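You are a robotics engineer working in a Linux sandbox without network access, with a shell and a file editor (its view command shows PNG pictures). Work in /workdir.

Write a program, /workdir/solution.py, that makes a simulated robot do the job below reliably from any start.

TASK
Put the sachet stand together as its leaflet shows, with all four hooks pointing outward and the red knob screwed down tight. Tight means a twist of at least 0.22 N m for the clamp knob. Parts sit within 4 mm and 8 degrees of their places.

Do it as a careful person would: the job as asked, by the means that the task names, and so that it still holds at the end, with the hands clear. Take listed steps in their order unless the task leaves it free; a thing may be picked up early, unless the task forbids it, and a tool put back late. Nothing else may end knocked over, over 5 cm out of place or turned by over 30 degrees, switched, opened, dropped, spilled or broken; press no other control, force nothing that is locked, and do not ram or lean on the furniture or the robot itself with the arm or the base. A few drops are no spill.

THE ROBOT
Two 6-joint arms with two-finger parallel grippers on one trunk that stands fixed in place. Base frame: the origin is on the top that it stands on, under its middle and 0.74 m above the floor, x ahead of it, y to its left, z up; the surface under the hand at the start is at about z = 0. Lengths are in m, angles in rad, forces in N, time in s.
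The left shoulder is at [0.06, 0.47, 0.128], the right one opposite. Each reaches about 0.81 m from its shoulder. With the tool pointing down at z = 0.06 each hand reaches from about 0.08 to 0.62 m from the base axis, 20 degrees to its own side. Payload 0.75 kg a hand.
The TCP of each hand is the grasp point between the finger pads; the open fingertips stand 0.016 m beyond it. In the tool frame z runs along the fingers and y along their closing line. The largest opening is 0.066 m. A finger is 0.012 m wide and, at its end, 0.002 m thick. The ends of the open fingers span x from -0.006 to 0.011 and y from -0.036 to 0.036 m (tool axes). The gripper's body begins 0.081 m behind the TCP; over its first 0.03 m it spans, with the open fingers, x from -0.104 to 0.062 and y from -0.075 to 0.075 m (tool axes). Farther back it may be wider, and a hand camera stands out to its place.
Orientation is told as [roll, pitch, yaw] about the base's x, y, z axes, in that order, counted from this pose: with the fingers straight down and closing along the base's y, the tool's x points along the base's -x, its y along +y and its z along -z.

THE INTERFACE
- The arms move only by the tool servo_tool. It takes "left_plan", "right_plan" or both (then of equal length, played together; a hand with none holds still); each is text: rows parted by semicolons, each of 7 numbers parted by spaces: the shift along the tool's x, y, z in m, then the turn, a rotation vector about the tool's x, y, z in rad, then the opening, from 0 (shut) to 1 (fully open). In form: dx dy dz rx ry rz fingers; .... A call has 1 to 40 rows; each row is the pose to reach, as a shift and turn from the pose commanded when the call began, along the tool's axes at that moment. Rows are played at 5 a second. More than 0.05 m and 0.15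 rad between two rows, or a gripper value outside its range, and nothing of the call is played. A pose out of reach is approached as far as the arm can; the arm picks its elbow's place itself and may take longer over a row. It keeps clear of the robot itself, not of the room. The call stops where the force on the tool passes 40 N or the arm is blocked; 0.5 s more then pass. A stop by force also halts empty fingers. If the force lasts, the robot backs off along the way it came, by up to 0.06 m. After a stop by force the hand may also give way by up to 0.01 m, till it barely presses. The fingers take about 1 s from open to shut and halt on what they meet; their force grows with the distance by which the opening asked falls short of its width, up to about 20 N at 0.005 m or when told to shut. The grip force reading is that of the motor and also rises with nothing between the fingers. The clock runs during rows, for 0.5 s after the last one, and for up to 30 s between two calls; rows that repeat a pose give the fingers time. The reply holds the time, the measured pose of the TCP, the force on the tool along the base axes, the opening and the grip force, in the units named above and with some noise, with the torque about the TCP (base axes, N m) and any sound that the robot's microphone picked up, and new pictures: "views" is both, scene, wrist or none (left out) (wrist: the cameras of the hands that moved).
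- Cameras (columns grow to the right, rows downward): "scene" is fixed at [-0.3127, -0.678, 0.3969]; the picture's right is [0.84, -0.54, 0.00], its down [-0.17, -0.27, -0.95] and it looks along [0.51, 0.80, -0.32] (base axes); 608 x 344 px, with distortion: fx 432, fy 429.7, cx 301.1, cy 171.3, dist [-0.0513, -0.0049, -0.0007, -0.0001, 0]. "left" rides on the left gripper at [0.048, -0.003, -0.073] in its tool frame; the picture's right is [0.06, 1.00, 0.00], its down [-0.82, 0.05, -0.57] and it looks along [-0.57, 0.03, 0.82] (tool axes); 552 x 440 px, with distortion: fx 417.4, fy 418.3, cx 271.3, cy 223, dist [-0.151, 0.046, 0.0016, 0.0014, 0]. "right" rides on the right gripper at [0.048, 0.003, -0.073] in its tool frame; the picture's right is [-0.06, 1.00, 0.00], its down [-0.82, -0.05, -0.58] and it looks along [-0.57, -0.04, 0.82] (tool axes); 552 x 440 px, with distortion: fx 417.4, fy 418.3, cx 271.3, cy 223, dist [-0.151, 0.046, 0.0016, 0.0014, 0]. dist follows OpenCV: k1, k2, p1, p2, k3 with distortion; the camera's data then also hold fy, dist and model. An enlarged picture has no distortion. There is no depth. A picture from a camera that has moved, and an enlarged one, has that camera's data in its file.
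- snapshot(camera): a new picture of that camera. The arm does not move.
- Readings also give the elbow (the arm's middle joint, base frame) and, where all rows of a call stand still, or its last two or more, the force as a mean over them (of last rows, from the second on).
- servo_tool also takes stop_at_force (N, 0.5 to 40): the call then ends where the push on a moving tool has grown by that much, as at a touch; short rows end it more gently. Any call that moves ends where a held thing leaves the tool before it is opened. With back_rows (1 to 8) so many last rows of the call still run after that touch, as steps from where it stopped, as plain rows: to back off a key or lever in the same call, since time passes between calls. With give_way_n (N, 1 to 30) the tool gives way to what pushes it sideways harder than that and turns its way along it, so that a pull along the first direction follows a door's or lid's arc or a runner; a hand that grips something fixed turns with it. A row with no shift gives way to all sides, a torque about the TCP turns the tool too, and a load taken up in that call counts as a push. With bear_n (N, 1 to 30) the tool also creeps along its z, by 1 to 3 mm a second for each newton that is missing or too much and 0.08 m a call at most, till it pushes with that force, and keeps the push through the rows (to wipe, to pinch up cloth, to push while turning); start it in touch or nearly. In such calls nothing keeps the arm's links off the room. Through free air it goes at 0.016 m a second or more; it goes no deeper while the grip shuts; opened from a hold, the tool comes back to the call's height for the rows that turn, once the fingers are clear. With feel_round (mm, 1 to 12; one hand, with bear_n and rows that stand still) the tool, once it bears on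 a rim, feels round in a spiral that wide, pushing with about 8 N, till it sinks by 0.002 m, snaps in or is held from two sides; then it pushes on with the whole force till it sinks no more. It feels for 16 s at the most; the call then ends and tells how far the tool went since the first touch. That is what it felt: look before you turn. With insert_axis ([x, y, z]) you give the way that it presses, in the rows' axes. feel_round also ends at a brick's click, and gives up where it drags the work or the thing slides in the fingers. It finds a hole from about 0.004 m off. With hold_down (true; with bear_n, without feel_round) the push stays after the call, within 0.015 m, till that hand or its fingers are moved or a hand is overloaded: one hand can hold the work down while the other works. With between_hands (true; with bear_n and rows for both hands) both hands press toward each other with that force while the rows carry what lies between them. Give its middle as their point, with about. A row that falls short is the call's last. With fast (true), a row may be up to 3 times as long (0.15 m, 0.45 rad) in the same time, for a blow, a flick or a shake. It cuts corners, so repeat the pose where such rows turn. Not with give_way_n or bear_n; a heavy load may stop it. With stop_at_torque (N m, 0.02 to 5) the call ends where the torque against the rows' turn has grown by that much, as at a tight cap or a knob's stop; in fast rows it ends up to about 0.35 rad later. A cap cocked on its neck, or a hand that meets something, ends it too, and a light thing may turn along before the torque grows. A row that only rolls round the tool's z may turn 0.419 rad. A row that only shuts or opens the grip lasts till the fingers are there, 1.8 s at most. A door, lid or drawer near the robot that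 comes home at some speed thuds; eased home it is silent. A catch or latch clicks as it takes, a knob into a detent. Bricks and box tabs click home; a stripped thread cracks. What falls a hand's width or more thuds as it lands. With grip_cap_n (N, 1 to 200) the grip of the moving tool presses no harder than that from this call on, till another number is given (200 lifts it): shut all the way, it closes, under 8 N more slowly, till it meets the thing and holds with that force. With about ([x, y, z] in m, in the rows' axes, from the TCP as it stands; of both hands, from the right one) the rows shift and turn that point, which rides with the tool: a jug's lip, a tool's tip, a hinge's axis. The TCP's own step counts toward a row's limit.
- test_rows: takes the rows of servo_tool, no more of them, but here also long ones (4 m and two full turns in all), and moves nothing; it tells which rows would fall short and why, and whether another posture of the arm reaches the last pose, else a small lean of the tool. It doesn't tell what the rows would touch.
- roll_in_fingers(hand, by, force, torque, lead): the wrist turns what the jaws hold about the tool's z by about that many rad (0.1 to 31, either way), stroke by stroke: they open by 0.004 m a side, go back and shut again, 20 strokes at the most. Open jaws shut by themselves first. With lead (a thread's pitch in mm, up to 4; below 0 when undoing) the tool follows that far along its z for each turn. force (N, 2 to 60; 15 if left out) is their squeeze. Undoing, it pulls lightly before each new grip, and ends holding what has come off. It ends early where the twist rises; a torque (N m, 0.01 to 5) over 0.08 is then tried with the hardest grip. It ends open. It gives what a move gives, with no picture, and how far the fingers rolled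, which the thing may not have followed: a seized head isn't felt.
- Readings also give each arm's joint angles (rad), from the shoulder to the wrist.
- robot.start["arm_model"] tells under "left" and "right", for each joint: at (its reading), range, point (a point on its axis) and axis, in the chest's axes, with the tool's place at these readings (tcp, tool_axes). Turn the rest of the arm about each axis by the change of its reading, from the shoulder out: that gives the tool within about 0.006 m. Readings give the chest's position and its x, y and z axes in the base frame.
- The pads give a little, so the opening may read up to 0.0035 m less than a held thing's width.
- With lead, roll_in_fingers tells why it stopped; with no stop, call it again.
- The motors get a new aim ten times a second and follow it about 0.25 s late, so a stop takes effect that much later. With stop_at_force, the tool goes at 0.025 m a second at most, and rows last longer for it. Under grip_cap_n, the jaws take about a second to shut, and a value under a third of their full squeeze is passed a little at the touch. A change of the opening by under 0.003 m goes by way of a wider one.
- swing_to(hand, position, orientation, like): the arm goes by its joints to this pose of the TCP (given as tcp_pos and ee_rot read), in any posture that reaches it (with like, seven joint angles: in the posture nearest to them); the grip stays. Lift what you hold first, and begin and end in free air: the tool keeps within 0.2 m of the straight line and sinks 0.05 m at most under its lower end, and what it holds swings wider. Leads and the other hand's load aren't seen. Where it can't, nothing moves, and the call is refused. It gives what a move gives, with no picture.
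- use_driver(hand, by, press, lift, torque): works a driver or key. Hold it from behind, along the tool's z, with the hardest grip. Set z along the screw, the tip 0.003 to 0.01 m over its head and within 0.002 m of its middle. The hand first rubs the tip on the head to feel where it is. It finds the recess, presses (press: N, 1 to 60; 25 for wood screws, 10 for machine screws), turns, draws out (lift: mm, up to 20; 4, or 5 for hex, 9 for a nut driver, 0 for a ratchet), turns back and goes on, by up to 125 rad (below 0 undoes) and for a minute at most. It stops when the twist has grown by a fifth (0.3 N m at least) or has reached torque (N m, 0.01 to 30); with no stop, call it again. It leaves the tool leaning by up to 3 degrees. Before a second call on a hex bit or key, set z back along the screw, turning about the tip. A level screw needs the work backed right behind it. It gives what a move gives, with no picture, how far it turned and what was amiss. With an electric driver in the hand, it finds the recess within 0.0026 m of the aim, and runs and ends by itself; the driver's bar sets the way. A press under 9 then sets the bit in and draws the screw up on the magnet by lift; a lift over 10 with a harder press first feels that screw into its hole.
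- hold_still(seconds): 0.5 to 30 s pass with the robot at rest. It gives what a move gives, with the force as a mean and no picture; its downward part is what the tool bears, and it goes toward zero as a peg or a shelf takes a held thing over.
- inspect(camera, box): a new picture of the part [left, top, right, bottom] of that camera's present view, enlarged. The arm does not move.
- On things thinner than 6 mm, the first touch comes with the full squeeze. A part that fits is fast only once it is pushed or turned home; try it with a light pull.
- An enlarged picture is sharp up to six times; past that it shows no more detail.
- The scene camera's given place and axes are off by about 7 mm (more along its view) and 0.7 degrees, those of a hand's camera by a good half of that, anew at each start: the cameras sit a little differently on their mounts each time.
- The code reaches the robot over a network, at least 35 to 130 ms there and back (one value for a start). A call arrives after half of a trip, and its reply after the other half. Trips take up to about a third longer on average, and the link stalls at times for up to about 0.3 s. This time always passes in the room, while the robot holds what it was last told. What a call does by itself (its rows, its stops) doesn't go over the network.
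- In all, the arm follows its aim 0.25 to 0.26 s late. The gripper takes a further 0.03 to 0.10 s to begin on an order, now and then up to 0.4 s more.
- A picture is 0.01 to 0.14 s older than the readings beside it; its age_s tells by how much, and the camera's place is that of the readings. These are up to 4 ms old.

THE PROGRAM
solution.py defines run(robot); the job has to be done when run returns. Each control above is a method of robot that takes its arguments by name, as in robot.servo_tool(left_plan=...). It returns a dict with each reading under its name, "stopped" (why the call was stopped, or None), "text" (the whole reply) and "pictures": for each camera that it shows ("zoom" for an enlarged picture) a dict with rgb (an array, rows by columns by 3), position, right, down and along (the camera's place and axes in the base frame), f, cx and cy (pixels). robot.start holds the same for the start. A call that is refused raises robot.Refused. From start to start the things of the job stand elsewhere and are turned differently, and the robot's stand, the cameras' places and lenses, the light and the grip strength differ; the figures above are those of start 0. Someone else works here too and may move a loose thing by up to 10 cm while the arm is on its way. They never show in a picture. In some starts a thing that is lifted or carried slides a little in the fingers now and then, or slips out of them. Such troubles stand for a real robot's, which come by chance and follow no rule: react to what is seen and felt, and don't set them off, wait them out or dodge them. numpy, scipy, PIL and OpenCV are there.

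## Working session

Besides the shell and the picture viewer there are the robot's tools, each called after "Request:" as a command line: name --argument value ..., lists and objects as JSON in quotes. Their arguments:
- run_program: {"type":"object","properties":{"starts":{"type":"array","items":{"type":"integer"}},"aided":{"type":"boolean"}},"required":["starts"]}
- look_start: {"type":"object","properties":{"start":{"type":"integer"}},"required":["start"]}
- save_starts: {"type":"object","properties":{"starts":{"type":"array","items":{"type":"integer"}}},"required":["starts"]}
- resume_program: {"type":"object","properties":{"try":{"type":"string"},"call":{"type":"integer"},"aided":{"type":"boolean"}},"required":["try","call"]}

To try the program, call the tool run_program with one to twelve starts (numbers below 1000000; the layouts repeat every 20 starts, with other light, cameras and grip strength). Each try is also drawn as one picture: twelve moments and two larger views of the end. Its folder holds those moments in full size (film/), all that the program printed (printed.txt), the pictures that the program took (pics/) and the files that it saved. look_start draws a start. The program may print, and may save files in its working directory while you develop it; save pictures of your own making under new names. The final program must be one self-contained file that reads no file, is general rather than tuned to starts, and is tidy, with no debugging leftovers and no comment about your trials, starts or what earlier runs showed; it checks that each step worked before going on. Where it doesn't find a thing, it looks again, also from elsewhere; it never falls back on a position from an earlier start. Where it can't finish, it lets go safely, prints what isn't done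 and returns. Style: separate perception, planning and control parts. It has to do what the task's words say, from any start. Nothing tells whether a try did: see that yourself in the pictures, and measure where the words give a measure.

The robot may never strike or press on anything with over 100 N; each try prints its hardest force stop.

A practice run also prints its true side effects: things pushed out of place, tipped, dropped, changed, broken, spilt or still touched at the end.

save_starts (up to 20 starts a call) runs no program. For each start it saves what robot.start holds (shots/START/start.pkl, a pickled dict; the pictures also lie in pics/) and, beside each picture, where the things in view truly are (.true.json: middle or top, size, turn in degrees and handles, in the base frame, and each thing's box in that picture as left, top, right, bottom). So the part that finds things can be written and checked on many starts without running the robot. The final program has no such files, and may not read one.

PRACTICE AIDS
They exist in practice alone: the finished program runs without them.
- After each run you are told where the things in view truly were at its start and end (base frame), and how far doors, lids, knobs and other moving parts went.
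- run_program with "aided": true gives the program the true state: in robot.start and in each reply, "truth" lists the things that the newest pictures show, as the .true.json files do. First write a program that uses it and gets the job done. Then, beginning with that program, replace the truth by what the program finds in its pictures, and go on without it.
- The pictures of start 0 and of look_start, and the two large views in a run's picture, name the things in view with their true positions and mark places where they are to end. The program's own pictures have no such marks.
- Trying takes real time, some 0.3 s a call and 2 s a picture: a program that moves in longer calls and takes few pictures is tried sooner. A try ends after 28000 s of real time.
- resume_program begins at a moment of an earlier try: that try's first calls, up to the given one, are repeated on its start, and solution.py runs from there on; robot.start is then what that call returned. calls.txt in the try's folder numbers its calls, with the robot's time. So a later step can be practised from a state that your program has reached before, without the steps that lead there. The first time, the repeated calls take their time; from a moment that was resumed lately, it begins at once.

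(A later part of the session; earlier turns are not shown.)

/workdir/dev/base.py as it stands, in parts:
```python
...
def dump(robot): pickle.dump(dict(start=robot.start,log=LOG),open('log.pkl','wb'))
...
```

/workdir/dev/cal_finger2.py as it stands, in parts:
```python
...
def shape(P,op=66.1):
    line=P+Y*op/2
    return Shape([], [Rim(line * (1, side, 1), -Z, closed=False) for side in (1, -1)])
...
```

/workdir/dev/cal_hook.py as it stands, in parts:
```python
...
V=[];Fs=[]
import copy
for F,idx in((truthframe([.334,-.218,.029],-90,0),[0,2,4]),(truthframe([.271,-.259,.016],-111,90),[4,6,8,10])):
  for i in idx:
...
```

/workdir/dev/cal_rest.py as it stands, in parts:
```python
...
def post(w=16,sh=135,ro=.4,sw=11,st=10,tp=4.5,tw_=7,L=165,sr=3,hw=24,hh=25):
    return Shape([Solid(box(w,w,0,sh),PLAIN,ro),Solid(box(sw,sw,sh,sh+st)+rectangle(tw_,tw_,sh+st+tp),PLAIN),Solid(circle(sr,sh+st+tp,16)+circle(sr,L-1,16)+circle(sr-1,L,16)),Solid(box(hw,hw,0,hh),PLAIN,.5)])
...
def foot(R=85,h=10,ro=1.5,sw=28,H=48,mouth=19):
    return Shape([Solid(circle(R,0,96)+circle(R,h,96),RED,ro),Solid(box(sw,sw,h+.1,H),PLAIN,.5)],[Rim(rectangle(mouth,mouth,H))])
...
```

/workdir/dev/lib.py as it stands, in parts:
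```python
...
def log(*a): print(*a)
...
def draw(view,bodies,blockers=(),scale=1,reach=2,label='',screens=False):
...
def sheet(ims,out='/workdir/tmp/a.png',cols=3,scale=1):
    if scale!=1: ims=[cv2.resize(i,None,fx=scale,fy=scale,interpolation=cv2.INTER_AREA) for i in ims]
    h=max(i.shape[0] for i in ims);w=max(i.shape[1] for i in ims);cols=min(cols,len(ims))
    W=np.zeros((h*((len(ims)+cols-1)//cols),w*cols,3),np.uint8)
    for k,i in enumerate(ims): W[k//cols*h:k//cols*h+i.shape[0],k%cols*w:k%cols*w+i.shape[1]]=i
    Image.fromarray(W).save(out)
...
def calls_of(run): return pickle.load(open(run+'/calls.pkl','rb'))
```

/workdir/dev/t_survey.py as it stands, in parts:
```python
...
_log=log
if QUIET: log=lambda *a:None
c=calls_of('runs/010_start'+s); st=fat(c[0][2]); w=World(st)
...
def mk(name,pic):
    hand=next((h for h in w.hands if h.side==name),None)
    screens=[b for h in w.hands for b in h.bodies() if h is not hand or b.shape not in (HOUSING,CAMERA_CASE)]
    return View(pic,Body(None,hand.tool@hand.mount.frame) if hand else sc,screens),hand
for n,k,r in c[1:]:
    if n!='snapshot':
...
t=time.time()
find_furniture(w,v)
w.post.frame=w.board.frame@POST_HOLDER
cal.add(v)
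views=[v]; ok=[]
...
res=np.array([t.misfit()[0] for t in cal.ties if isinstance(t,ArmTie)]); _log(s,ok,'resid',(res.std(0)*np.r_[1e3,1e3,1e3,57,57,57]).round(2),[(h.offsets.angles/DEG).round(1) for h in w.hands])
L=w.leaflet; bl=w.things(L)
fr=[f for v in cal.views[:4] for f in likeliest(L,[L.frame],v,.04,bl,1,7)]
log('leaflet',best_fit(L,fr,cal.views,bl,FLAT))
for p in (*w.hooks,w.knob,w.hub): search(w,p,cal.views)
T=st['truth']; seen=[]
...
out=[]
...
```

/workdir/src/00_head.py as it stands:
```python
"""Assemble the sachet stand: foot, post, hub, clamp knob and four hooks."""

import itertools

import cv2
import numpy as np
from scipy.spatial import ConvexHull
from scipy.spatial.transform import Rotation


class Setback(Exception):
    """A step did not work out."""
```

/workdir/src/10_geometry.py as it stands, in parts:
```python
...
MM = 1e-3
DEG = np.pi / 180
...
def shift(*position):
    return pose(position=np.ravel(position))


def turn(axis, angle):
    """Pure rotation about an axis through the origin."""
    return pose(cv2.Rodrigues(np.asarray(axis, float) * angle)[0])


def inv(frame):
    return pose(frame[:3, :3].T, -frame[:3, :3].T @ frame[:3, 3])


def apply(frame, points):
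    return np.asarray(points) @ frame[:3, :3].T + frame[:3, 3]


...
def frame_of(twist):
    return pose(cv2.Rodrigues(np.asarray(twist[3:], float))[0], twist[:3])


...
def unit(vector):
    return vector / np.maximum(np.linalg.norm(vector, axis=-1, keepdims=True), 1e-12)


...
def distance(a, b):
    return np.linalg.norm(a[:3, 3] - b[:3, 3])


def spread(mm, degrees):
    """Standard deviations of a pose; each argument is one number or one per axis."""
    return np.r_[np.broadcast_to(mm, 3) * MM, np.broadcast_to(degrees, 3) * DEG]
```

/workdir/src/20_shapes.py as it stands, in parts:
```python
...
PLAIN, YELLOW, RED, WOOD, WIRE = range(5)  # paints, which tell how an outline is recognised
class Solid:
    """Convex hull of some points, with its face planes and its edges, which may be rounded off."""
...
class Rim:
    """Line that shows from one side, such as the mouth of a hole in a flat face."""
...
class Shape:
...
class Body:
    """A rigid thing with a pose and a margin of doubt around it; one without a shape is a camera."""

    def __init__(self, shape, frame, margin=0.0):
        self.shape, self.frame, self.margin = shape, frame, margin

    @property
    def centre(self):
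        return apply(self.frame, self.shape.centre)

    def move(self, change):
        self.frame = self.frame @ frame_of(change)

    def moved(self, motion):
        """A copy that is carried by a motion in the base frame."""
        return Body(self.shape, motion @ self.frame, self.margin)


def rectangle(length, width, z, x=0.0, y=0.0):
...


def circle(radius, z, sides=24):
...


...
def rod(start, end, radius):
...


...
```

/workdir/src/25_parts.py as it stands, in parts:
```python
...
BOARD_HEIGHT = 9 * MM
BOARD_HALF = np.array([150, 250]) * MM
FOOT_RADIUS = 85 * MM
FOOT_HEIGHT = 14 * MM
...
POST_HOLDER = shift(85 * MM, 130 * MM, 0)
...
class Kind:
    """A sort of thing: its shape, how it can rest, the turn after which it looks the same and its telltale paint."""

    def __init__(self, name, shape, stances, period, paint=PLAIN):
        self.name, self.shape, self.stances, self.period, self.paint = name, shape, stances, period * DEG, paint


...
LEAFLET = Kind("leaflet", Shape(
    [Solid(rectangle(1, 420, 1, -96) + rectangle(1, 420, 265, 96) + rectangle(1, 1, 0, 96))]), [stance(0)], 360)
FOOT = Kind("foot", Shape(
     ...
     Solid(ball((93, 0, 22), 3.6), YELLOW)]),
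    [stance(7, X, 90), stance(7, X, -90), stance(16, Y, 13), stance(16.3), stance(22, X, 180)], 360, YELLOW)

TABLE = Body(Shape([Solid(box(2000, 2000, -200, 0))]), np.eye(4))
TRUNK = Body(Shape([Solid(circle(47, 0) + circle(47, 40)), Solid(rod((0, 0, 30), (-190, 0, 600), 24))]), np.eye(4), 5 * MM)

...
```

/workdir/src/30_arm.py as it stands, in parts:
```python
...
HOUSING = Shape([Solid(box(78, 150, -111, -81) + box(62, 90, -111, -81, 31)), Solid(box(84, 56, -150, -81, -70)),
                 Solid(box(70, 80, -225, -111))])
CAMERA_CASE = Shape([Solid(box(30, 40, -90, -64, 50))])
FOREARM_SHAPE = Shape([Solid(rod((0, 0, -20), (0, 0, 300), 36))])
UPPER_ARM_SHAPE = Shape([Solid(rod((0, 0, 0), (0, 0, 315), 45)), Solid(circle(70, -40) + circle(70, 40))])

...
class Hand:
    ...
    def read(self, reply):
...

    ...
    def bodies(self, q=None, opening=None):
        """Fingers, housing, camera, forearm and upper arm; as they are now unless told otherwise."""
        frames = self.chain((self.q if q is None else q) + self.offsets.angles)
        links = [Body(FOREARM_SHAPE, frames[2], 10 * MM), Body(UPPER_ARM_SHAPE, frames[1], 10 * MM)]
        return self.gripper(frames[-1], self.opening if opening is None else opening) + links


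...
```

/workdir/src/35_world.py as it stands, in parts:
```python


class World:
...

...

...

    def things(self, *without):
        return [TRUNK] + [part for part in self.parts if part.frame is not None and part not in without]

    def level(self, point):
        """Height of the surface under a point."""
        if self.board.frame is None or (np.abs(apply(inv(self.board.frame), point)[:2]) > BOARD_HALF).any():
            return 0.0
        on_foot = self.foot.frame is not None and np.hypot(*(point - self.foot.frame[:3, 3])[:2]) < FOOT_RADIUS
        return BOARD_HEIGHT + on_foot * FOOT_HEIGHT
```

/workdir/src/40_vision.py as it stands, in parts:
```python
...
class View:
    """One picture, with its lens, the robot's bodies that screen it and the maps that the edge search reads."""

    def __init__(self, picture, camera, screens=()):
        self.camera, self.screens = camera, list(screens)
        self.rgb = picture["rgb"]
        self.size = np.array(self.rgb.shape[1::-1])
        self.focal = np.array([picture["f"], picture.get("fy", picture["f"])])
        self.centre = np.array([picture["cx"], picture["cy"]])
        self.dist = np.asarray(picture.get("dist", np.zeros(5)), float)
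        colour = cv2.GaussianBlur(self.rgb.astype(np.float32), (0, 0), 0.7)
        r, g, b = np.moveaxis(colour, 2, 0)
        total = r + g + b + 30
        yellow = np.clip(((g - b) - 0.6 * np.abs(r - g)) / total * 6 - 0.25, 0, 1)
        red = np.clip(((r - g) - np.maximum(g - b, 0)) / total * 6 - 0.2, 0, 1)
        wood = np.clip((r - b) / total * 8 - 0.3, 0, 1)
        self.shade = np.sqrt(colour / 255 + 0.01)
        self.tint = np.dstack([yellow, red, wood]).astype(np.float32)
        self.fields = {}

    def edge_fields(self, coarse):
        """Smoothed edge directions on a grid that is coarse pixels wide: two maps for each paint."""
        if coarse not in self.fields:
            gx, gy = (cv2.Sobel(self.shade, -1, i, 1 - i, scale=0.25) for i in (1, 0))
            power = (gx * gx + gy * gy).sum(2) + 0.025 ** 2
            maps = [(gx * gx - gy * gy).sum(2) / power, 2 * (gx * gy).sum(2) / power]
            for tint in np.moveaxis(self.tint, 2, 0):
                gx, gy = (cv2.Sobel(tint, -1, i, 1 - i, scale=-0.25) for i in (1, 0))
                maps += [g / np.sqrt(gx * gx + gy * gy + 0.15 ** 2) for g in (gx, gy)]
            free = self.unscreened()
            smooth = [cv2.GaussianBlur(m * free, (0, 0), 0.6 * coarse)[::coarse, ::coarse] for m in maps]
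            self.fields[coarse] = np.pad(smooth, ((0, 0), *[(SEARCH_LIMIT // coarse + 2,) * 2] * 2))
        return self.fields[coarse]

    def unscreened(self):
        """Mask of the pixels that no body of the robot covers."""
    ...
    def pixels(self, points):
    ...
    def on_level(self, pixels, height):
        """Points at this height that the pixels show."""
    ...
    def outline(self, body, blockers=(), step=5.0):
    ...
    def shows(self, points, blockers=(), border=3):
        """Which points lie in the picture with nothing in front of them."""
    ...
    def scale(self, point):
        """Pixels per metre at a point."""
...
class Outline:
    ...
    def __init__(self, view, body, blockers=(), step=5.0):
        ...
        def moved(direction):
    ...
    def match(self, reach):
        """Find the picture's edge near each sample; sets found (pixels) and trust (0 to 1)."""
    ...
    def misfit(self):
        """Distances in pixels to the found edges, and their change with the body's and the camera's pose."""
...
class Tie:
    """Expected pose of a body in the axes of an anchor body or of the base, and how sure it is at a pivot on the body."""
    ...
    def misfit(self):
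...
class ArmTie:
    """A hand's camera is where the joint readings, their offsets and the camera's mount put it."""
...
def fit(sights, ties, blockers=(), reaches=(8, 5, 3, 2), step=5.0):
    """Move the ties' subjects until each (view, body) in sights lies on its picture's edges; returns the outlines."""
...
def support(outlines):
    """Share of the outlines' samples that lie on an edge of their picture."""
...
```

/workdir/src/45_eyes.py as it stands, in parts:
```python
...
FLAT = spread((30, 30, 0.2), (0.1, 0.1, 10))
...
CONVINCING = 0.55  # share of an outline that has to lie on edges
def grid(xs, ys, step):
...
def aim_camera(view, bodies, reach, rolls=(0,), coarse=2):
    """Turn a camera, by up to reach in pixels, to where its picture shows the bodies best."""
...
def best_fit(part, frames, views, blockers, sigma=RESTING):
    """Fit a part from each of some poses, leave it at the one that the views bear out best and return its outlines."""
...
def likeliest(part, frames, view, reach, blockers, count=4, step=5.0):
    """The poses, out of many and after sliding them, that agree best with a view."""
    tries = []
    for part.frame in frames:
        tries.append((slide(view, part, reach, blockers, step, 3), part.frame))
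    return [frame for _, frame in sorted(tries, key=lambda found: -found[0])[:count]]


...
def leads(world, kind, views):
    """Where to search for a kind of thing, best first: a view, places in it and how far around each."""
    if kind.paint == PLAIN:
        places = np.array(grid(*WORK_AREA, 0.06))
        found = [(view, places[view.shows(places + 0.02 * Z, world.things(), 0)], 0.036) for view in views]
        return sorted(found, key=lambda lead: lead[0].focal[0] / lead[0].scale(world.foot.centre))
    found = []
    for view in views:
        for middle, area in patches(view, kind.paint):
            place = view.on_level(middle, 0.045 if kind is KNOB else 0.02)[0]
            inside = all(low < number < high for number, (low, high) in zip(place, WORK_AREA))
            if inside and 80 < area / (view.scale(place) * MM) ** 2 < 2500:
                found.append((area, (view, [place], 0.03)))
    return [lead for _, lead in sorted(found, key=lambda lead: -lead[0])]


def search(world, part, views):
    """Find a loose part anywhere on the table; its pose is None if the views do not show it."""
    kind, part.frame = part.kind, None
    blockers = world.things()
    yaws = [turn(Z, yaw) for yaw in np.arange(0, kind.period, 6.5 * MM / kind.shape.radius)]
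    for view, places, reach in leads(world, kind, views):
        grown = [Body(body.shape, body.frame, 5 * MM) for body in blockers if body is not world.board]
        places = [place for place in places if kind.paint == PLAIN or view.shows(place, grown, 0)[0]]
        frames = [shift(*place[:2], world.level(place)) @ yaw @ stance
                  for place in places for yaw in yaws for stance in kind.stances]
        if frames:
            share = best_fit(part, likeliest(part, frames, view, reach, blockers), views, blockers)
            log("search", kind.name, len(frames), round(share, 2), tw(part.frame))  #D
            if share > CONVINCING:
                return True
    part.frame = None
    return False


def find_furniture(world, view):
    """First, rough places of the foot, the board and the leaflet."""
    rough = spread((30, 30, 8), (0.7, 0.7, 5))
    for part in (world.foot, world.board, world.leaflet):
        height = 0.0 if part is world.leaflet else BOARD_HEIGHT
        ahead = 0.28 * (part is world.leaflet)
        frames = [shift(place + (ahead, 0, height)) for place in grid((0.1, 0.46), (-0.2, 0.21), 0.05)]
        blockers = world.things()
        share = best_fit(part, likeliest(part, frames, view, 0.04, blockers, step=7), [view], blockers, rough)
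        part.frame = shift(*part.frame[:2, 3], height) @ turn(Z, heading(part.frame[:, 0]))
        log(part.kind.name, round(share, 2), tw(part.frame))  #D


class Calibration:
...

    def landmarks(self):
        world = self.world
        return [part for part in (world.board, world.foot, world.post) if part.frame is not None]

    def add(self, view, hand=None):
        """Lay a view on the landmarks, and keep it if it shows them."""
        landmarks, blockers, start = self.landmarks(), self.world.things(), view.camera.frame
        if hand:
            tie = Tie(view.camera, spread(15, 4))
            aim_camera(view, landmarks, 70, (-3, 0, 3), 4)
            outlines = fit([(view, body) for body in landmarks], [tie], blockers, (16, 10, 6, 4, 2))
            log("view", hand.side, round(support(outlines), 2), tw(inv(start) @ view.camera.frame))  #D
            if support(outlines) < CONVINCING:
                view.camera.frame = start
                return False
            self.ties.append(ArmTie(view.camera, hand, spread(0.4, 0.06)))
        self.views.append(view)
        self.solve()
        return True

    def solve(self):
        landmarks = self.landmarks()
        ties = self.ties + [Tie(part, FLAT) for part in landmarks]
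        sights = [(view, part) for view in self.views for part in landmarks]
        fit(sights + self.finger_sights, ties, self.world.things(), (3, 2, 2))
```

View /workdir/tmp/b.png

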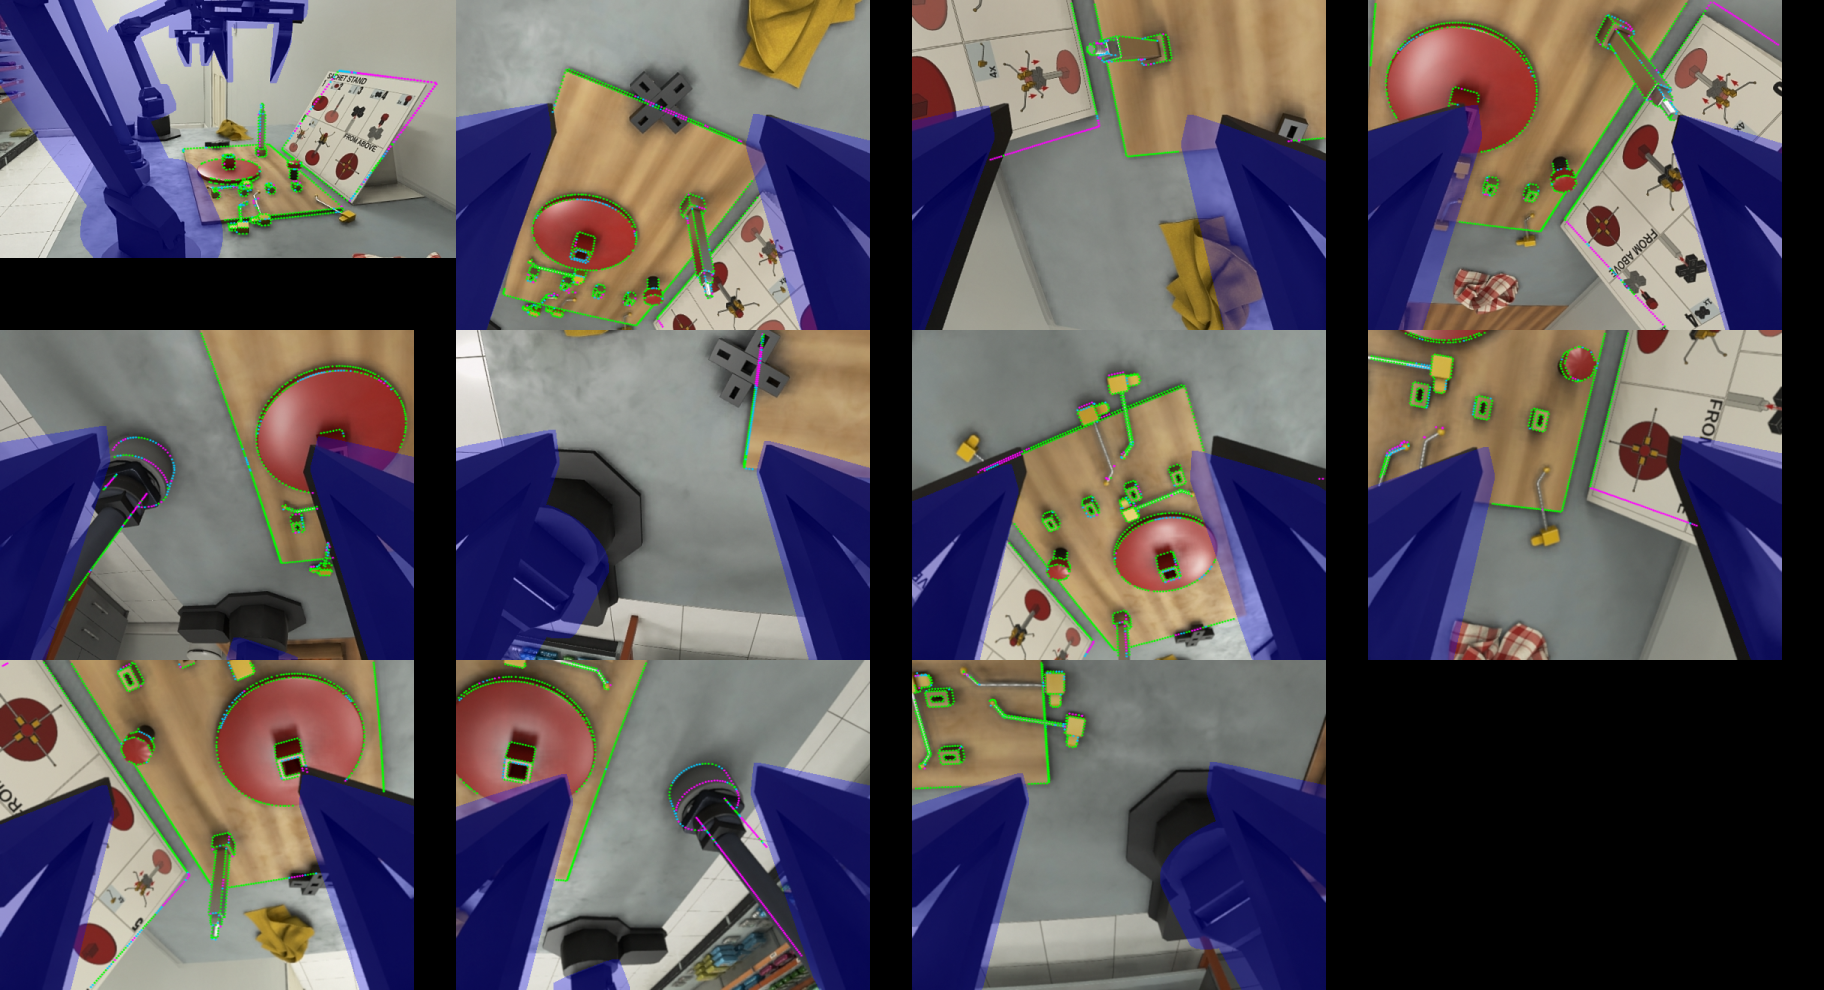

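```bash
cd /workdir; python3 - <<'E'
p='src/40_vision.py'; s=open(p).read()
s=s.replace('''    def __init__(self, picture, camera, screens=()):
        self.camera, self.screens = camera, list(screens)
''','''    def __init__(self, picture, camera, screens=(), riders=()):
        self.camera, self.fixed_screens = camera, list(screens)
        self.riders = [body.moved(inv(camera.frame)) for body in riders]
''')
s=s.replace('''    def edge_fields(self''','''    @property
    def screens(self):
        return self.fixed_screens + [body.moved(self.camera.frame) for body in self.riders]

    def edge_fields(self''')
open(p,'w').write(s)
p='dev/t_survey.py'; s=open(p).read()
a=s.index("    screens=[b"); b=s.index("for n,k,r in c[1:]:")
s=s[:a]+'''    screens=[b for h in w.hands if h is not hand for b in h.bodies()]
    return View(pic,Body(None,hand.tool@hand.mount.frame) if hand else sc,screens,[b for b in hand.bodies() if b.shape not in (HOUSING,CAMERA_CASE)] if hand else ()),hand
'''+s[b:]
s=s.replace("L=w.leaflet;","if QUIET and sys.argv[2]=='dump':\n    pickle.dump([(v.rgb,v.focal,v.centre,v.dist,v.camera.frame,[(b.shape.points,b.frame) for b in v.screens][:0],v.unscreened()) for v in cal.views]+[w.board.frame,w.foot.frame],open(f'tmp/views{s}.pkl','wb')); sys.exit()\nL=w.leaflet;")
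open(p,'w').write(s)
E
echo 0 2 5 7 | tr ' ' '\n' | xargs -P2 -I{} sh -c 'python3 dev/t_survey.py {} dump'
cat > dev/cal_leaf.py <<'E'
exec(open('/workdir/dev/lib.py').read())
def leaf(x0=-94,z0=2,x1=45,z1=265,w=420): return Shape([],[Rim([(x0,-w/2,z0),(x0,w/2,z0),(x1,w/2,z1),(x1,-w/2,z1)],unit(np.array([-.9,0,.45])))])
def trunk(r=47,h=40,x0=0,y0=0,x1=-130,y1=0,rp=19,cx=0): return Shape([Solid(np.add(circle(r,0)+circle(r,h),(cx,0,0))),Solid(rod((x0,y0,70),(x1,y1,450),rp))])
import inspect
ims=[]
for s in (0,2,5,7):
    *vs,B,F=pickle.load(open(f'tmp/views{s}.pkl','rb'))
    T={t['name']:t for t in calls_of(f'runs/010_start{s}')[0][2]['truth']}
    TB=shift(*T['stand kit board']['centre'][:2],.009)@turn(Z,(T['stand kit board']['yaw']+90)*DEG)
    V=[]
    for rgb,f,c,d,fr,_,m in vs: V.append(View(dict(rgb=rgb,f=f[0],fy=f[1],cx=c[0],cy=c[1],dist=d),Body(None,shift(TB[:3,3]-B[:3,3])@fr))); V[-1].m=m
    for fn,fr in((leaf,shift(*T['stand leaflet']['centre'][:2],0)@turn(Z,(T['stand leaflet']['yaw']+90)*DEG)),(trunk,np.eye(4))):
        P={k:float(v.default) for k,v in inspect.signature(fn).parameters.items()}
        for reach in (14,10,8,6,4,3,3,2):
            S=fn(**P); b=Body(S,fr); dS=[(fn(**{**P,k:P[k]+.01}).points-S.points)/.01 for k in P]; J=[];r=[];w=[]
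            for v in V:
                o=v.outline(b).match(reach)
                if not len(o.pixels): continue
                e,Jb,Jc=o.misfit(); ok=v.m[o.pixels[:,1].astype(int),o.pixels[:,0].astype(int)]
                J.append(np.array([(Jb[:,:3]*(d[S.tail[o.edge]]*(1-o.share)+d[S.head[o.edge]]*o.share)).sum(1) for d in dS]).T); r.append(e); w.append(ok*o.trust/(1+(e/(.4*reach))**2)**2)
            J=np.vstack(J);r=np.concatenate(r);w=np.concatenate(w)
            for k,d in zip(P,np.linalg.solve(J.T@(J*w[:,None])+.05*np.eye(len(P)),-J.T@(r*w))): P[k]+=d
        print(s,{k:round(float(v),1) for k,v in P.items()},round(w.mean(),2))
        if fn is leaf: b0=b
    ims+=[draw(v,[b,b0]) for v in (V[0],V[4])]
sheet(ims,cols=4,scale=.7)
E
python3 dev/cal_leaf.py
```

```text
0 [1, 1, 1, 1, 1, 1, 1, 1, 1, 1] resid [0.22 0.16 0.15 0.03 0.04 0.02] [array([ 0.8,  0.1, -0.5, -0.1, -2. ,  1.1]), array([-0.6, -0.3,  0. , -1. ,  1.6,  1.6])]
2 [1, 1, 1, 1, 1, 1, 1, 1, 1, 1] resid [0.1  0.15 0.1  0.02 0.02 0.02] [array([ 0.3, -0.2, -0.4, -1.3,  0.5, -2.5]), array([ 0.8,  0.7, -0.9, -2.5,  0.4, -0.3])]
7 [0, 0, 1, 1, 1, 1, 1, 1, 1, 1] resid [0.13 0.12 0.1  0.01 0.02 0.03] [array([ 0.2, -0.1,  0.1, -2.7,  1.4, -2.5]), array([ 0.2,  0.6, -0.9,  0.9, -0.5, -2.1])]
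5 [1, 1, 1, 1, 1, 1, 1, 1, 1, 1] resid [0.09 0.12 0.1  0.02 0.01 0.01] [array([-1.3, -0.8,  0.6,  1. ,  1.6,  0.9]), array([ 0.5, -0.1, -0.2,  1.4, -2.1, -0.5])]
0 {'x0': -95.9, 'z0': 5.1, 'x1': 52.4, 'z1': 261.3, 'w': 414.5} 0.37
0 {'r': 47.9, 'h': 50.0, 'x0': 7.1, 'y0': 3.0, 'x1': -119.5, 'y1': 5.6, 'rp': 15.8, 'cx': 0.0} 0.39
2 {'x0': -95.9, 'z0': 5.9, 'x1': 49.6, 'z1': 259.6, 'w': 421.4} 0.53
2 {'r': 49.4, 'h': 51.7, 'x0': 6.2, 'y0': -2.2, 'x1': -116.5, 'y1': -0.1, 'rp': 15.8, 'cx': 0.7} 0.35
5 {'x0': -92.4, 'z0': -0.1, 'x1': 59.6, 'z1': 258.0, 'w': 427.1} 0.21
5 {'r': 47.6, 'h': 51.2, 'x0': 5.8, 'y0': -4.6, 'x1': -119.0, 'y1': -5.3, 'rp': 15.6, 'cx': 0.7} 0.26
7 {'x0': -94.9, 'z0': 4.2, 'x1': 52.3, 'z1': 256.9, 'w': 417.6} 0.34
7 {'r': 49.2, 'h': 51.4, 'x0': 6.6, 'y0': -2.7, 'x1': -117.0, 'y1': -4.4, 'rp': 15.8, 'cx': 1.0} 0.33
```

View /workdir/tmp/a.png

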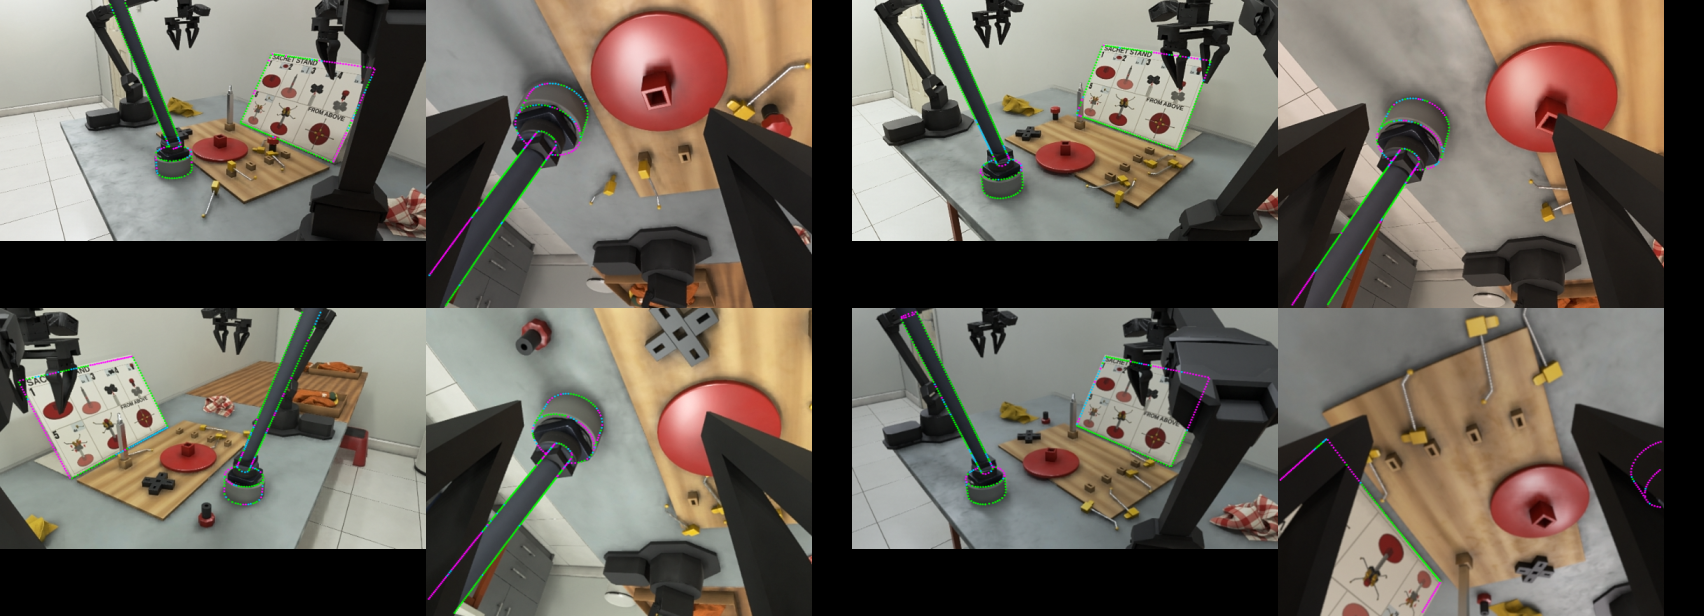

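```bash
cd /workdir; python3 - <<'E'
p='src/25_parts.py'; s=open(p).read()
s=s.replace("[Solid(rectangle(1, 420, 1, -96) + rectangle(1, 420, 265, 96) + rectangle(1, 1, 0, 96))]","[Solid(rectangle(1, 420, 4, -95.5) + rectangle(1, 420, 260, 52) + rectangle(1, 1, 0, 52))]")
s=s.replace("TRUNK = Body(Shape([Solid(circle(47, 0) + circle(47, 40)), Solid(rod((0, 0, 30), (-190, 0, 600), 24))]), np.eye(4), 5 * MM)",
"""TRUNK_BASE = Body(Shape([Solid(circle(49, 0, 48) + circle(49, 51, 48))]), np.eye(4))
TRUNK = Body(Shape([Solid(circle(43, 51) + circle(30, 105)), Solid(rod((6, 0, 70), (-200, 0, 700), 17))]), np.eye(4), 4 * MM)""")
s=s.replace('''    """A sort of thing: its shape, how it can rest, the turn after which it looks the same and its telltale paint."""

    def __init__(self, name, shape, stances, period, paint=PLAIN):
        self.name, self.shape, self.stances, self.period, self.paint = name, shape, stances, period * DEG, paint
''','''    """A sort of thing: how it can rest, the turn after which it looks the same, its telltale paint, its balance point."""

    def __init__(self, name, shape, stances, period, paint=PLAIN, balance=None):
        self.name, self.shape, self.stances, self.period, self.paint = name, shape, stances, period * DEG, paint
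        self.balance = shape.centre if balance is None else np.multiply(balance, MM)
''')
s=s.replace("360, YELLOW)","360, YELLOW, (9, 0, 8))")
open(p,'w').write(s)
p='src/00_head.py'; s=open(p).read()
s=s.replace("from scipy.spatial import","from scipy.optimize import linprog\nfrom scipy.spatial import",1)
open(p,'w').write(s)
p='src/35_world.py'; s=open(p).read()
s=s.replace("return [TRUNK] +","return [TRUNK_BASE, TRUNK] +")
a=s.index("    def level(")
s=s[:a]+'''    def level(self, points):
        """Height of the surface under points."""
        on_board = (np.abs(apply(inv(self.board.frame), points)[..., :2]) < BOARD_HALF).all(-1)
        on_foot = np.linalg.norm((points - self.foot.frame[:3, 3])[..., :2], axis=-1) < FOOT_RADIUS - 2 * MM
        return np.where(on_foot, BOARD_HEIGHT + FOOT_HEIGHT, on_board * BOARD_HEIGHT)

    def rested(self, kind, frame):
        """The pose into which a loose thing sinks from one that is nearly right."""
        for limit in (10 * DEG, 4 * DEG):
            balance, points = apply(frame, kind.balance), apply(frame, kind.shape.probes)
            arms = points - balance
            room = points[:, 2] - self.level(points)
            sinking = -np.c_[np.ones(len(arms)), arms[:, 1], -arms[:, 0]]
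            rise, *tilt = linprog((1, 0, 0), sinking, room, bounds=[(None, None)] + [(-limit, limit)] * 2).x
            frame = shift(balance + rise * Z) @ frame_of([0, 0, 0, *tilt, 0]) @ shift(-balance) @ frame
        return frame
'''
open(p,'w').write(s)
p='src/45_eyes.py'; s=open(p).read()
s=s.replace('''        grown = [Body(body.shape, body.frame, 5 * MM) for body in blockers if body is not world.board]
        places = [place for place in places if kind.paint == PLAIN or view.shows(place, grown, 0)[0]]
''','''        if kind.paint != PLAIN and not view.shows(view.on_level(view.pixels(places), 0.0), known, 0)[0]:
            continue
''').replace('''    yaws = [turn(Z, yaw)''','''    known = [Body(body.shape, body.frame, 2 * MM) for body in world.things(world.board)]
    yaws = [turn(Z, yaw)''')
s=s.replace('''            share = best_fit(part, likeliest(part, frames, view, reach, blockers), views, blockers)
''','''            frames = likeliest(part, frames, view, reach, blockers)
            share = best_fit(part, frames + [world.rested(kind, frame) for frame in frames], views, blockers)
''').replace("            if share > CONVINCING:\n                return True","            if share > CONVINCING and all(distance(part.frame, body.frame) > 0.01 for body in blockers):\n                return True")
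a=s.index("    def landmarks(self)")
s=s[:a]+'''    def add(self, view, hand=None):
        """Lay a view on the landmarks and work all out anew; a view that does not show them is left out."""
        world = self.world
        loose = [part for part in (world.board, world.foot, world.post, world.leaflet) if part.frame is not None]
        landmarks = [TRUNK_BASE, *loose]
        ties = self.ties + ([ArmTie(view.camera, hand, spread(0.4, 0.06))] if hand else [])
        before = [(subject, copy.copy(vars(subject))) for subject in [tie.subject for tie in ties] + loose]
        if hand:
            aim_camera(view, landmarks, 70, (-3, 0, 3), 4)
        sights = [(seen, body) for seen in [view, *self.views] for body in landmarks] + self.finger_sights
        outlines = fit(sights, ties + [Tie(part, FLAT) for part in loose], world.things(), (12, 7, 4, 2, 2), 7)
        log("view", hand and hand.side, [round(support([o]), 2) for o in outlines[:5]], round(support(outlines[:4]), 2))  #D
        if hand and support(outlines[:len(landmarks) - 1]) < 0.45:
            for subject, state in before:
                vars(subject).update(state)
            return False
        self.views.append(view)
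        self.ties = ties
        return True
'''
s=s.replace('''        ahead = 0.28 * (part is world.leaflet)
        frames = [shift(place + (ahead, 0, height)) for place in grid((0.1, 0.46), (-0.2, 0.21), 0.05)]
''','''        places = np.array(grid((0.1, 0.46), (-0.2, 0.21), 0.05))
        if part is world.leaflet:
            places = np.array(grid((0.25, 0.36), (-0.1, 0.11), 0.05)) + world.board.frame[:3, 3] * (1, 1, 0)
        frames = [shift(place + height * Z) for place in places]
''')
open(p,'w').write(s)
p='src/00_head.py'; s=open(p).read(); s=s.replace("import itertools","import copy\nimport itertools"); open(p,'w').write(s)
p='dev/t_survey.py'; s=open(p).read()
a=s.index("L=w.leaflet;"); b=s.index("for p in (*w.hooks")
s=s[:a]+s[b:]
s=s.replace("w.post.frame=w.board.frame@POST_HOLDER","w.post.frame=w.board.frame@POST_HOLDER\nif not QUIET: sheet([draw(v,w.things(),w.things(),2)],'tmp/c.png')")
open(p,'w').write(s)
E
python3 dev/t_survey.py 10 | sed 's/np.float64//g' | cut -c1-200
```

```text
fingers left 0.95 [ 1.4 -1.3 -2.6  0.3  0.2  0.2]
fingers right 0.97 [-0.2  2.1 -5.7  0.1 -0.2  0.4]
foot 0.9 [268.8 -63.3   9.    0.    0.    0.2]
board 0.66 [302.3 -45.2   9.    0.    0.    0.5]
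leaflet 0.83 [567.9 -40.6   0.    0.    0.    0.2]
view None [(0.75), (0.82), (0.92), (0.63), (0.81)] 0.84
view left [(0.0), (0.78), (0.77), (0.76), (0.69)] 0.79
view left [(0.0), (0.7), (0.0), (0.57), (0.95)] 0.66
view left [(0.0), (0.86), (0.77), (0.73), (0.9)] 0.83
view left [(0.37), (0.96), (0.8), (0.0), (0.0)] 0.8
view left [(0.0), (0.51), (0.0), (0.0), (0.0)] 0.51
view right [(0.0), (0.78), (0.91), (0.58), (0.86)] 0.82
view right [(0.0), (0.8), (0.91), (0.0), (0.91)] 0.84
view right [(0.0), (0.92), (0.9), (0.76), (0.93)] 0.9
view right [(0.53), (0.95), (0.89), (0.0), (0.0)] 0.87
view right [(0.0), (0.92), (0.91), (0.0), (0.0)] 0.94
10 [1, 1, 1, 1, 1, 1, 1, 1, 1, 1] resid [0.1  0.13 0.08 0.02 0.01 0.01] [array([-0.3, -0.4,  0.2,  2.2, -1.1, -2.4]), array([ 0.1,  0.5, -0.6, -1.3,  1.6, -1.9])]
search hook 4 0.82 [ 288.2 -223.    15.9   59.3  -85.5  -84.5]
search hook 4 0.77 [ 470.8 -112.    12.9   32.5  -92.2 -103.2]
search hook 4 0.9 [ 332.7 -178.2   24.6    0.4   -1.2  -90.4]
search hook 4 0.37 [313.1 431.7   7.2  90.9   6.6   7.6]
search hook 4 0.85 [ 114.3 -178.9   15.2   19.     8.  -128.2]
search knob 4 0.95 [429.6 198.    7.4  -1.8  -0.6 144.2]
search hub 4 0.28 [ 457.4 -168.3   16.    -1.9   11.3    1.3]
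search hub 4 0.21 [ 74.8 367.    7.4   1.9  -0.7  39.9]
search hub 4 0.33 [ 385.8 -457.9    8.1    0.2    2.1   -0.3]
search hub 4 0.19 [458.5 179.4  16.9  -1.   -2.7   8.7]
search hub 4 0.14 [ -97.9 -306.8    8.2   -0.5    0.1   -0.2]
search hub 4 0.14 [ 361.8 -418.1    7.9    2.    -2.2   71.2]
search hub 4 0.13 [ -65.2 -389.6    7.6    0.8   -1.1   24. ]
search hub 4 0.87 [220.9 193.7  17.6  -0.2   0.4  80.7]
   board(0 -2 -1) leaflet(-1 -3 1) foot(-1 -2 0) post(1 -3 -1) hub(1 -1 1) knob(1 -3 -2) hook(-1 -1 -1) hook(0 -3 -1) hook(-2 -2 0) hook(-3 0 0) t 17 55
```

View /workdir/tmp/c.png

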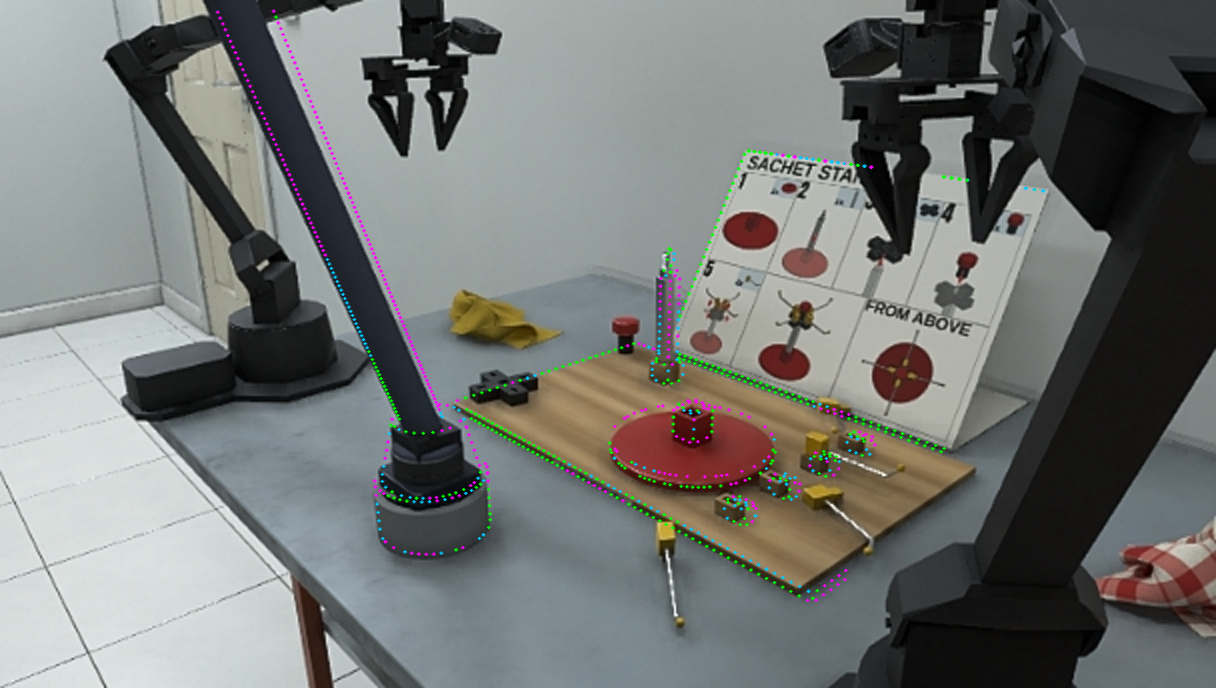

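```bash
cd /workdir; python3 - <<'E'
p='src/30_arm.py'; s=open(p).read()
s=s.replace("Solid(rod((0, 0, -20), (0, 0, 300), 36))","Solid(rod((0, 0, -20), (0, 0, 300), 34))")
s=s.replace("Solid(rod((0, 0, 0), (0, 0, 315), 45)), Solid(circle(70, -40) + circle(70, 40))","Solid(rod((0, 0, 0), (0, 0, 315), 30)), Solid(circle(55, -40) + circle(55, 50))")
s=s.replace("frames[2], 10 * MM)","frames[2], 4 * MM)").replace("frames[1], 10 * MM)","frames[1], 4 * MM)")
open(p,'w').write(s)
p='src/45_eyes.py'; s=open(p).read()
s=s.replace("return sorted(found, key=lambda lead: lead[0].focal[0] / lead[0].scale(world.foot.centre))","return sorted(found, key=lambda lead: -len(lead[1]) * lead[0].scale(world.foot.centre) ** 2)")
s=s.replace('''    return [frame for _, frame in sorted(tries, key=lambda found: -found[0])[:count]]''','''    log("  likeliest", len(tries), np.sort([t[0] for t in tries])[::-1][:4])  #D
    return [frame for _, frame in sorted(tries, key=lambda found: -found[0])[:count]]''')
open(p,'w').write(s)
p='dev/t_survey.py'; s=open(p).read()
s=s.replace("if QUIET: log=lambda *a:None","_f=open(f'tmp/log{s}.txt','w')\nif QUIET: log=lambda *a:print(*a,file=_f,flush=True)")
open(p,'w').write(s)
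E
echo 0 1 2 5 6 7 8 9 10 15 16 19 | tr ' ' '\n' | xargs -P2 -I{} sh -c 'python3 dev/t_survey.py {} q 2>&1 | tail -3 | sed "s/array//g"'; grep -h -B1 'search hub' tmp/log{1,8,16}.txt | cut -c1-80 | paste - - | head -30
```

```text
0 [1, 1, 1, 1, 1, 1, 1, 1, 1, 1] resid [0.14 0.17 0.04 0.03 0.03 0.03] [([ 0.8, -0. , -0.3, -0. , -1.9,  0.9]), ([-0.6,  0. , -0.3, -0.7,  1.7,  1.8])]
   board(1 -2 -1) leaflet(0 -6 1) foot(1 -1 0) post(3 -3 -1) hub(3 -1 0) knob(0 -3 -3) hook(1 -2 -1) hook(-2 2 0) hook(-1 -2 1) hook(-2 0 -1) t 19 34
1 [1, 1, 1, 1, 1, 1, 1, 1, 1, 1] resid [0.09 0.13 0.09 0.02 0.02 0.03] [([ 1.1,  0.4, -0.3, -2. ,  0.8,  1.2]), ([-0.9,  0.1, -0.1,  1.3,  2.4, -0.8])]
   board(-5 0 -1) leaflet(-5 -3 1) foot(-5 0 0) post(-3 -2 -1) hub(-2 0 0) knob(-5 -1 -3) hook(-5 0 0) hook(-7 -1 0) hook(-8 0 -1) hook(-7 -3 0) t 19 62
5 [1, 1, 1, 1, 1, 1, 1, 1, 1, 1] resid [0.14 0.13 0.11 0.02 0.02 0.01] [([-1.2, -0.6,  0.4,  1.3,  1.7,  1. ]), ([ 0.4, -0. , -0.2,  1.5, -1.7, -0.5])]
   board(0 4 -1) leaflet(0 8 1) foot(0 3 0) post(-2 5 -1) hub(-2 3 0) knob(-3 1 1) hook(4 4 1) hook(2 2 0) hook(2 2 0) hook(1 5 -1) t 19 27
2 [1, 1, 1, 1, 1, 1, 1, 1, 1, 1] resid [0.1  0.15 0.12 0.03 0.02 0.02] [([ 0.4, -0. , -0.4, -1.1,  0.4, -2.5]), ([ 0.8,  0.8, -0.9, -2.4,  0.5, -0.3])]
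   board(0 1 -1) leaflet(0 2 1) foot(0 1 0) post(0 1 0) hub(-1 1 0) knob(-1 0 -2) hook(2 0 -1) hook(0 0 -1) hook(0 2 -1) hook(-1 1 -1) t 20 60
6 [1, 1, 1, 1, 1, 1, 1, 1, 1, 1] resid [0.17 0.11 0.1  0.03 0.03 0.02] [([ 0.9,  0.3, -0.4, -2.7,  0.1, -1. ]), ([ 0.8,  0.9, -1.1, -1.8,  0.1, -0.7])]
   board(2 2 -1) leaflet(1 3 1) foot(1 2 0) post(1 2 -1) hub(1 2 0) knob(1 2 -3) hook(2 3 0) hook(3 2 0) hook(4 1 -1) hook(2 2 0) t 15 48
7 [1, 1, 1, 1, 1, 1, 1, 1, 1, 1] resid [0.14 0.12 0.05 0.02 0.01 0.02] [([ 0.4,  0.4, -0.3, -2.5,  1.3, -2.4]), ([ 0.2,  0.4, -0.5,  0.9, -0.4, -2. ])]
   board(0 3 -1) leaflet(-1 5 1) foot(-1 2 0) post(-1 3 -1) hub(-2 2 0) knob(-3 3 0) hook(0 3 0) hook(2 2 0) hook(2 4 1) hook(-1 1 -2) t 16 54
9 [1, 1, 1, 1, 1, 1, 1, 1, 1, 1] resid [0.12 0.16 0.09 0.03 0.02 0.03] [([ 0.1, -0.6, -0.2,  1.8, -3. , -2.9]), ([ 0. ,  0. , -0.3, -1. , -0.4,  1.8])]
   board(4 -2 -1) leaflet(5 -3 1) foot(3 -1 0) post(5 -3 0) hub(8 7 -5) knob(5 -3 -3) hook(6 -2 0) hook(3 -1 0) hook(4 -2 0) hook(2 -3 -1) t 17 61
8 [1, 1, 1, 1, 1, 1, 1, 1, 1, 1] resid [0.21 0.11 0.13 0.03 0.03 0.01] [([-1.5, -0.3, -0. ,  5.1,  0.1, -0.2]), ([ 0.4, -0.8,  0.8, -1.1, -1.1, -2.4])]
   board(-1 -3 0) leaflet(-1 -4 1) foot(-1 -3 0) post(0 -3 -1) hub(-1 -3 0) knob(0 -3 -3) hook(-1 -3 0) hook(-2 -3 0) hook(-2 -3 1) hook(-2 -3 -4) t 16 81
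10 [1, 1, 1, 1, 1, 1, 1, 1, 1, 1] resid [0.09 0.13 0.06 0.02 0.01 0.01] [([-0.4, -0.5,  0.3,  2.2, -1.2, -2.4]), ([ 0.1,  0.6, -0.7, -1.3,  1.6, -1.9])]
   board(-1 -2 -1) leaflet(-1 -3 1) foot(-1 -1 0) post(4 5 -1) hub(1 -1 1) knob(1 -3 -2) hook(-1 -1 0) hook(0 -3 -2) hook(-1 -1 -1) hook(-3 0 0) t 24 62
15 [1, 1, 1, 1, 1, 1, 1, 1, 1, 1] resid [0.15 0.15 0.14 0.02 0.03 0.01] [([ 0.5,  0.6, -0.7, -2.5,  1.5,  0.5]), ([-0. ,  0.1, -0.6,  0.7,  0.2,  0.8])]
   board(-1 1 -1) leaflet(-1 2 1) foot(-1 1 0) post(-2 2 0) hub(-3 1 -1) knob(-2 2 1) hook(-2 1 -1) hook(0 2 0) hook(-1 3 1) hook(-2 1 -1) t 26 79
19 [1, 1, 1, 1, 1, 1, 1, 1, 1, 1] resid [0.15 0.09 0.14 0.02 0.03 0.01] [([-0.6, -0.4,  0.7, -1.2,  1.7,  2. ]), ([ 1.2, -0.3, -0.4,  1.4, -3. , -3.7])]
   board(0 8 0) leaflet(-1 14 1) foot(0 7 0) post(-3 10 -1) hub(-4 8 0) knob(-2 10 -3) hook(0 8 -1) hook(3 5 -1) hook(4 7 0) hook(6 4 1) t 19 32
16 [1, 1, 1, 1, 1, 1, 1, 1, 1, 1] resid [0.1  0.11 0.06 0.02 0.03 0.03] [([ 2.2,  0. ,  0.1, -2.6, -4.4,  2.6]), ([-0.4,  0.6, -0.8, -0.8,  0.5, -3. ])]
   board(5 -4 0) leaflet(5 -7 0) foot(5 -2 0) post(7 -4 -1) hub(8 -2 0) knob(8 -3 -3) hook(2 -2 1) hook(2 -5 0) hook(4 -4 -1) hook(3 0 1) t 22 61
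  likeliest 572 [0.237 0.213 0.213 0.212]	search hub 4 0.17 [ -73.6 -388.6    8.7    0.2   -1.1   47.8]
  likeliest 539 [0.319 0.291 0.286 0.276]	search hub 4 0.26 [ 89.2 379.6   7.4  -1.6  -0.6  59.9]
  likeliest 440 [0.268 0.264 0.232 0.201]	search hub 4 0.55 [272.2 250.8  11.9  -9.6   8.2  66.5]
  likeliest 429 [0.186 0.174 0.161 0.161]	search hub 4 0.17 [452.6 185.8  16.6  -2.5  -3.8  -0.2]
  likeliest 704 [0.286 0.232 0.228 0.223]	search hub 4 0.44 [274.1 255.7   7.6  -5.9   6.8  68.6]
  likeliest 594 [0.307 0.269 0.224 0.216]	search hub 4 0.85 [270.8 246.1  14.8  -9.8   6.6  65.3]
--	  likeliest 506 [0.292 0.281 0.28  0.276]
search hub 4 0.19 [ 80.  364.7   7.7   0.8  -0.5  49.9]	  likeliest 495 [0.266 0.266 0.264 0.255]
search hub 4 0.14 [ 129.  -377.2    7.6   -1.8    1.5   35.8]	  likeliest 341 [0.247 0.237 0.235 0.233]
search hub 4 0.53 [391.9 -73.9   6.3   2.   -6.5   1.1]	  likeliest 627 [0.286 0.239 0.232 0.226]
search hub 4 0.31 [255.2 366.3   8.1   1.4  -1.8  -0.1]	  likeliest 704 [0.294 0.281 0.261 0.26 ]
search hub 4 0.91 [125.2 213.6  16.8 -12.    6.3  56.2]	--
  likeliest 550 [0.234 0.227 0.226 0.225]	search hub 4 0.21 [ -70.  -401.8    7.7    3.4    0.2   33. ]
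  likeliest 495 [0.29  0.28  0.266 0.264]	search hub 4 0.2 [ 95.3 369.8   8.3  -1.1   2.1  63.7]
  likeliest 462 [0.192 0.189 0.187 0.18 ]	search hub 4 0.23 [354.6 359.3   8.   -2.7  -0.9   9.3]
  likeliest 748 [0.317 0.309 0.303 0.3  ]	search hub 4 0.44 [165.4 188.6   9.1   0.2  -0.8  12.8]
  likeliest 726 [0.319 0.304 0.216 0.184]	search hub 4 0.82 [168.3 177.7  16.7  -0.4   0.5  11.5]
```

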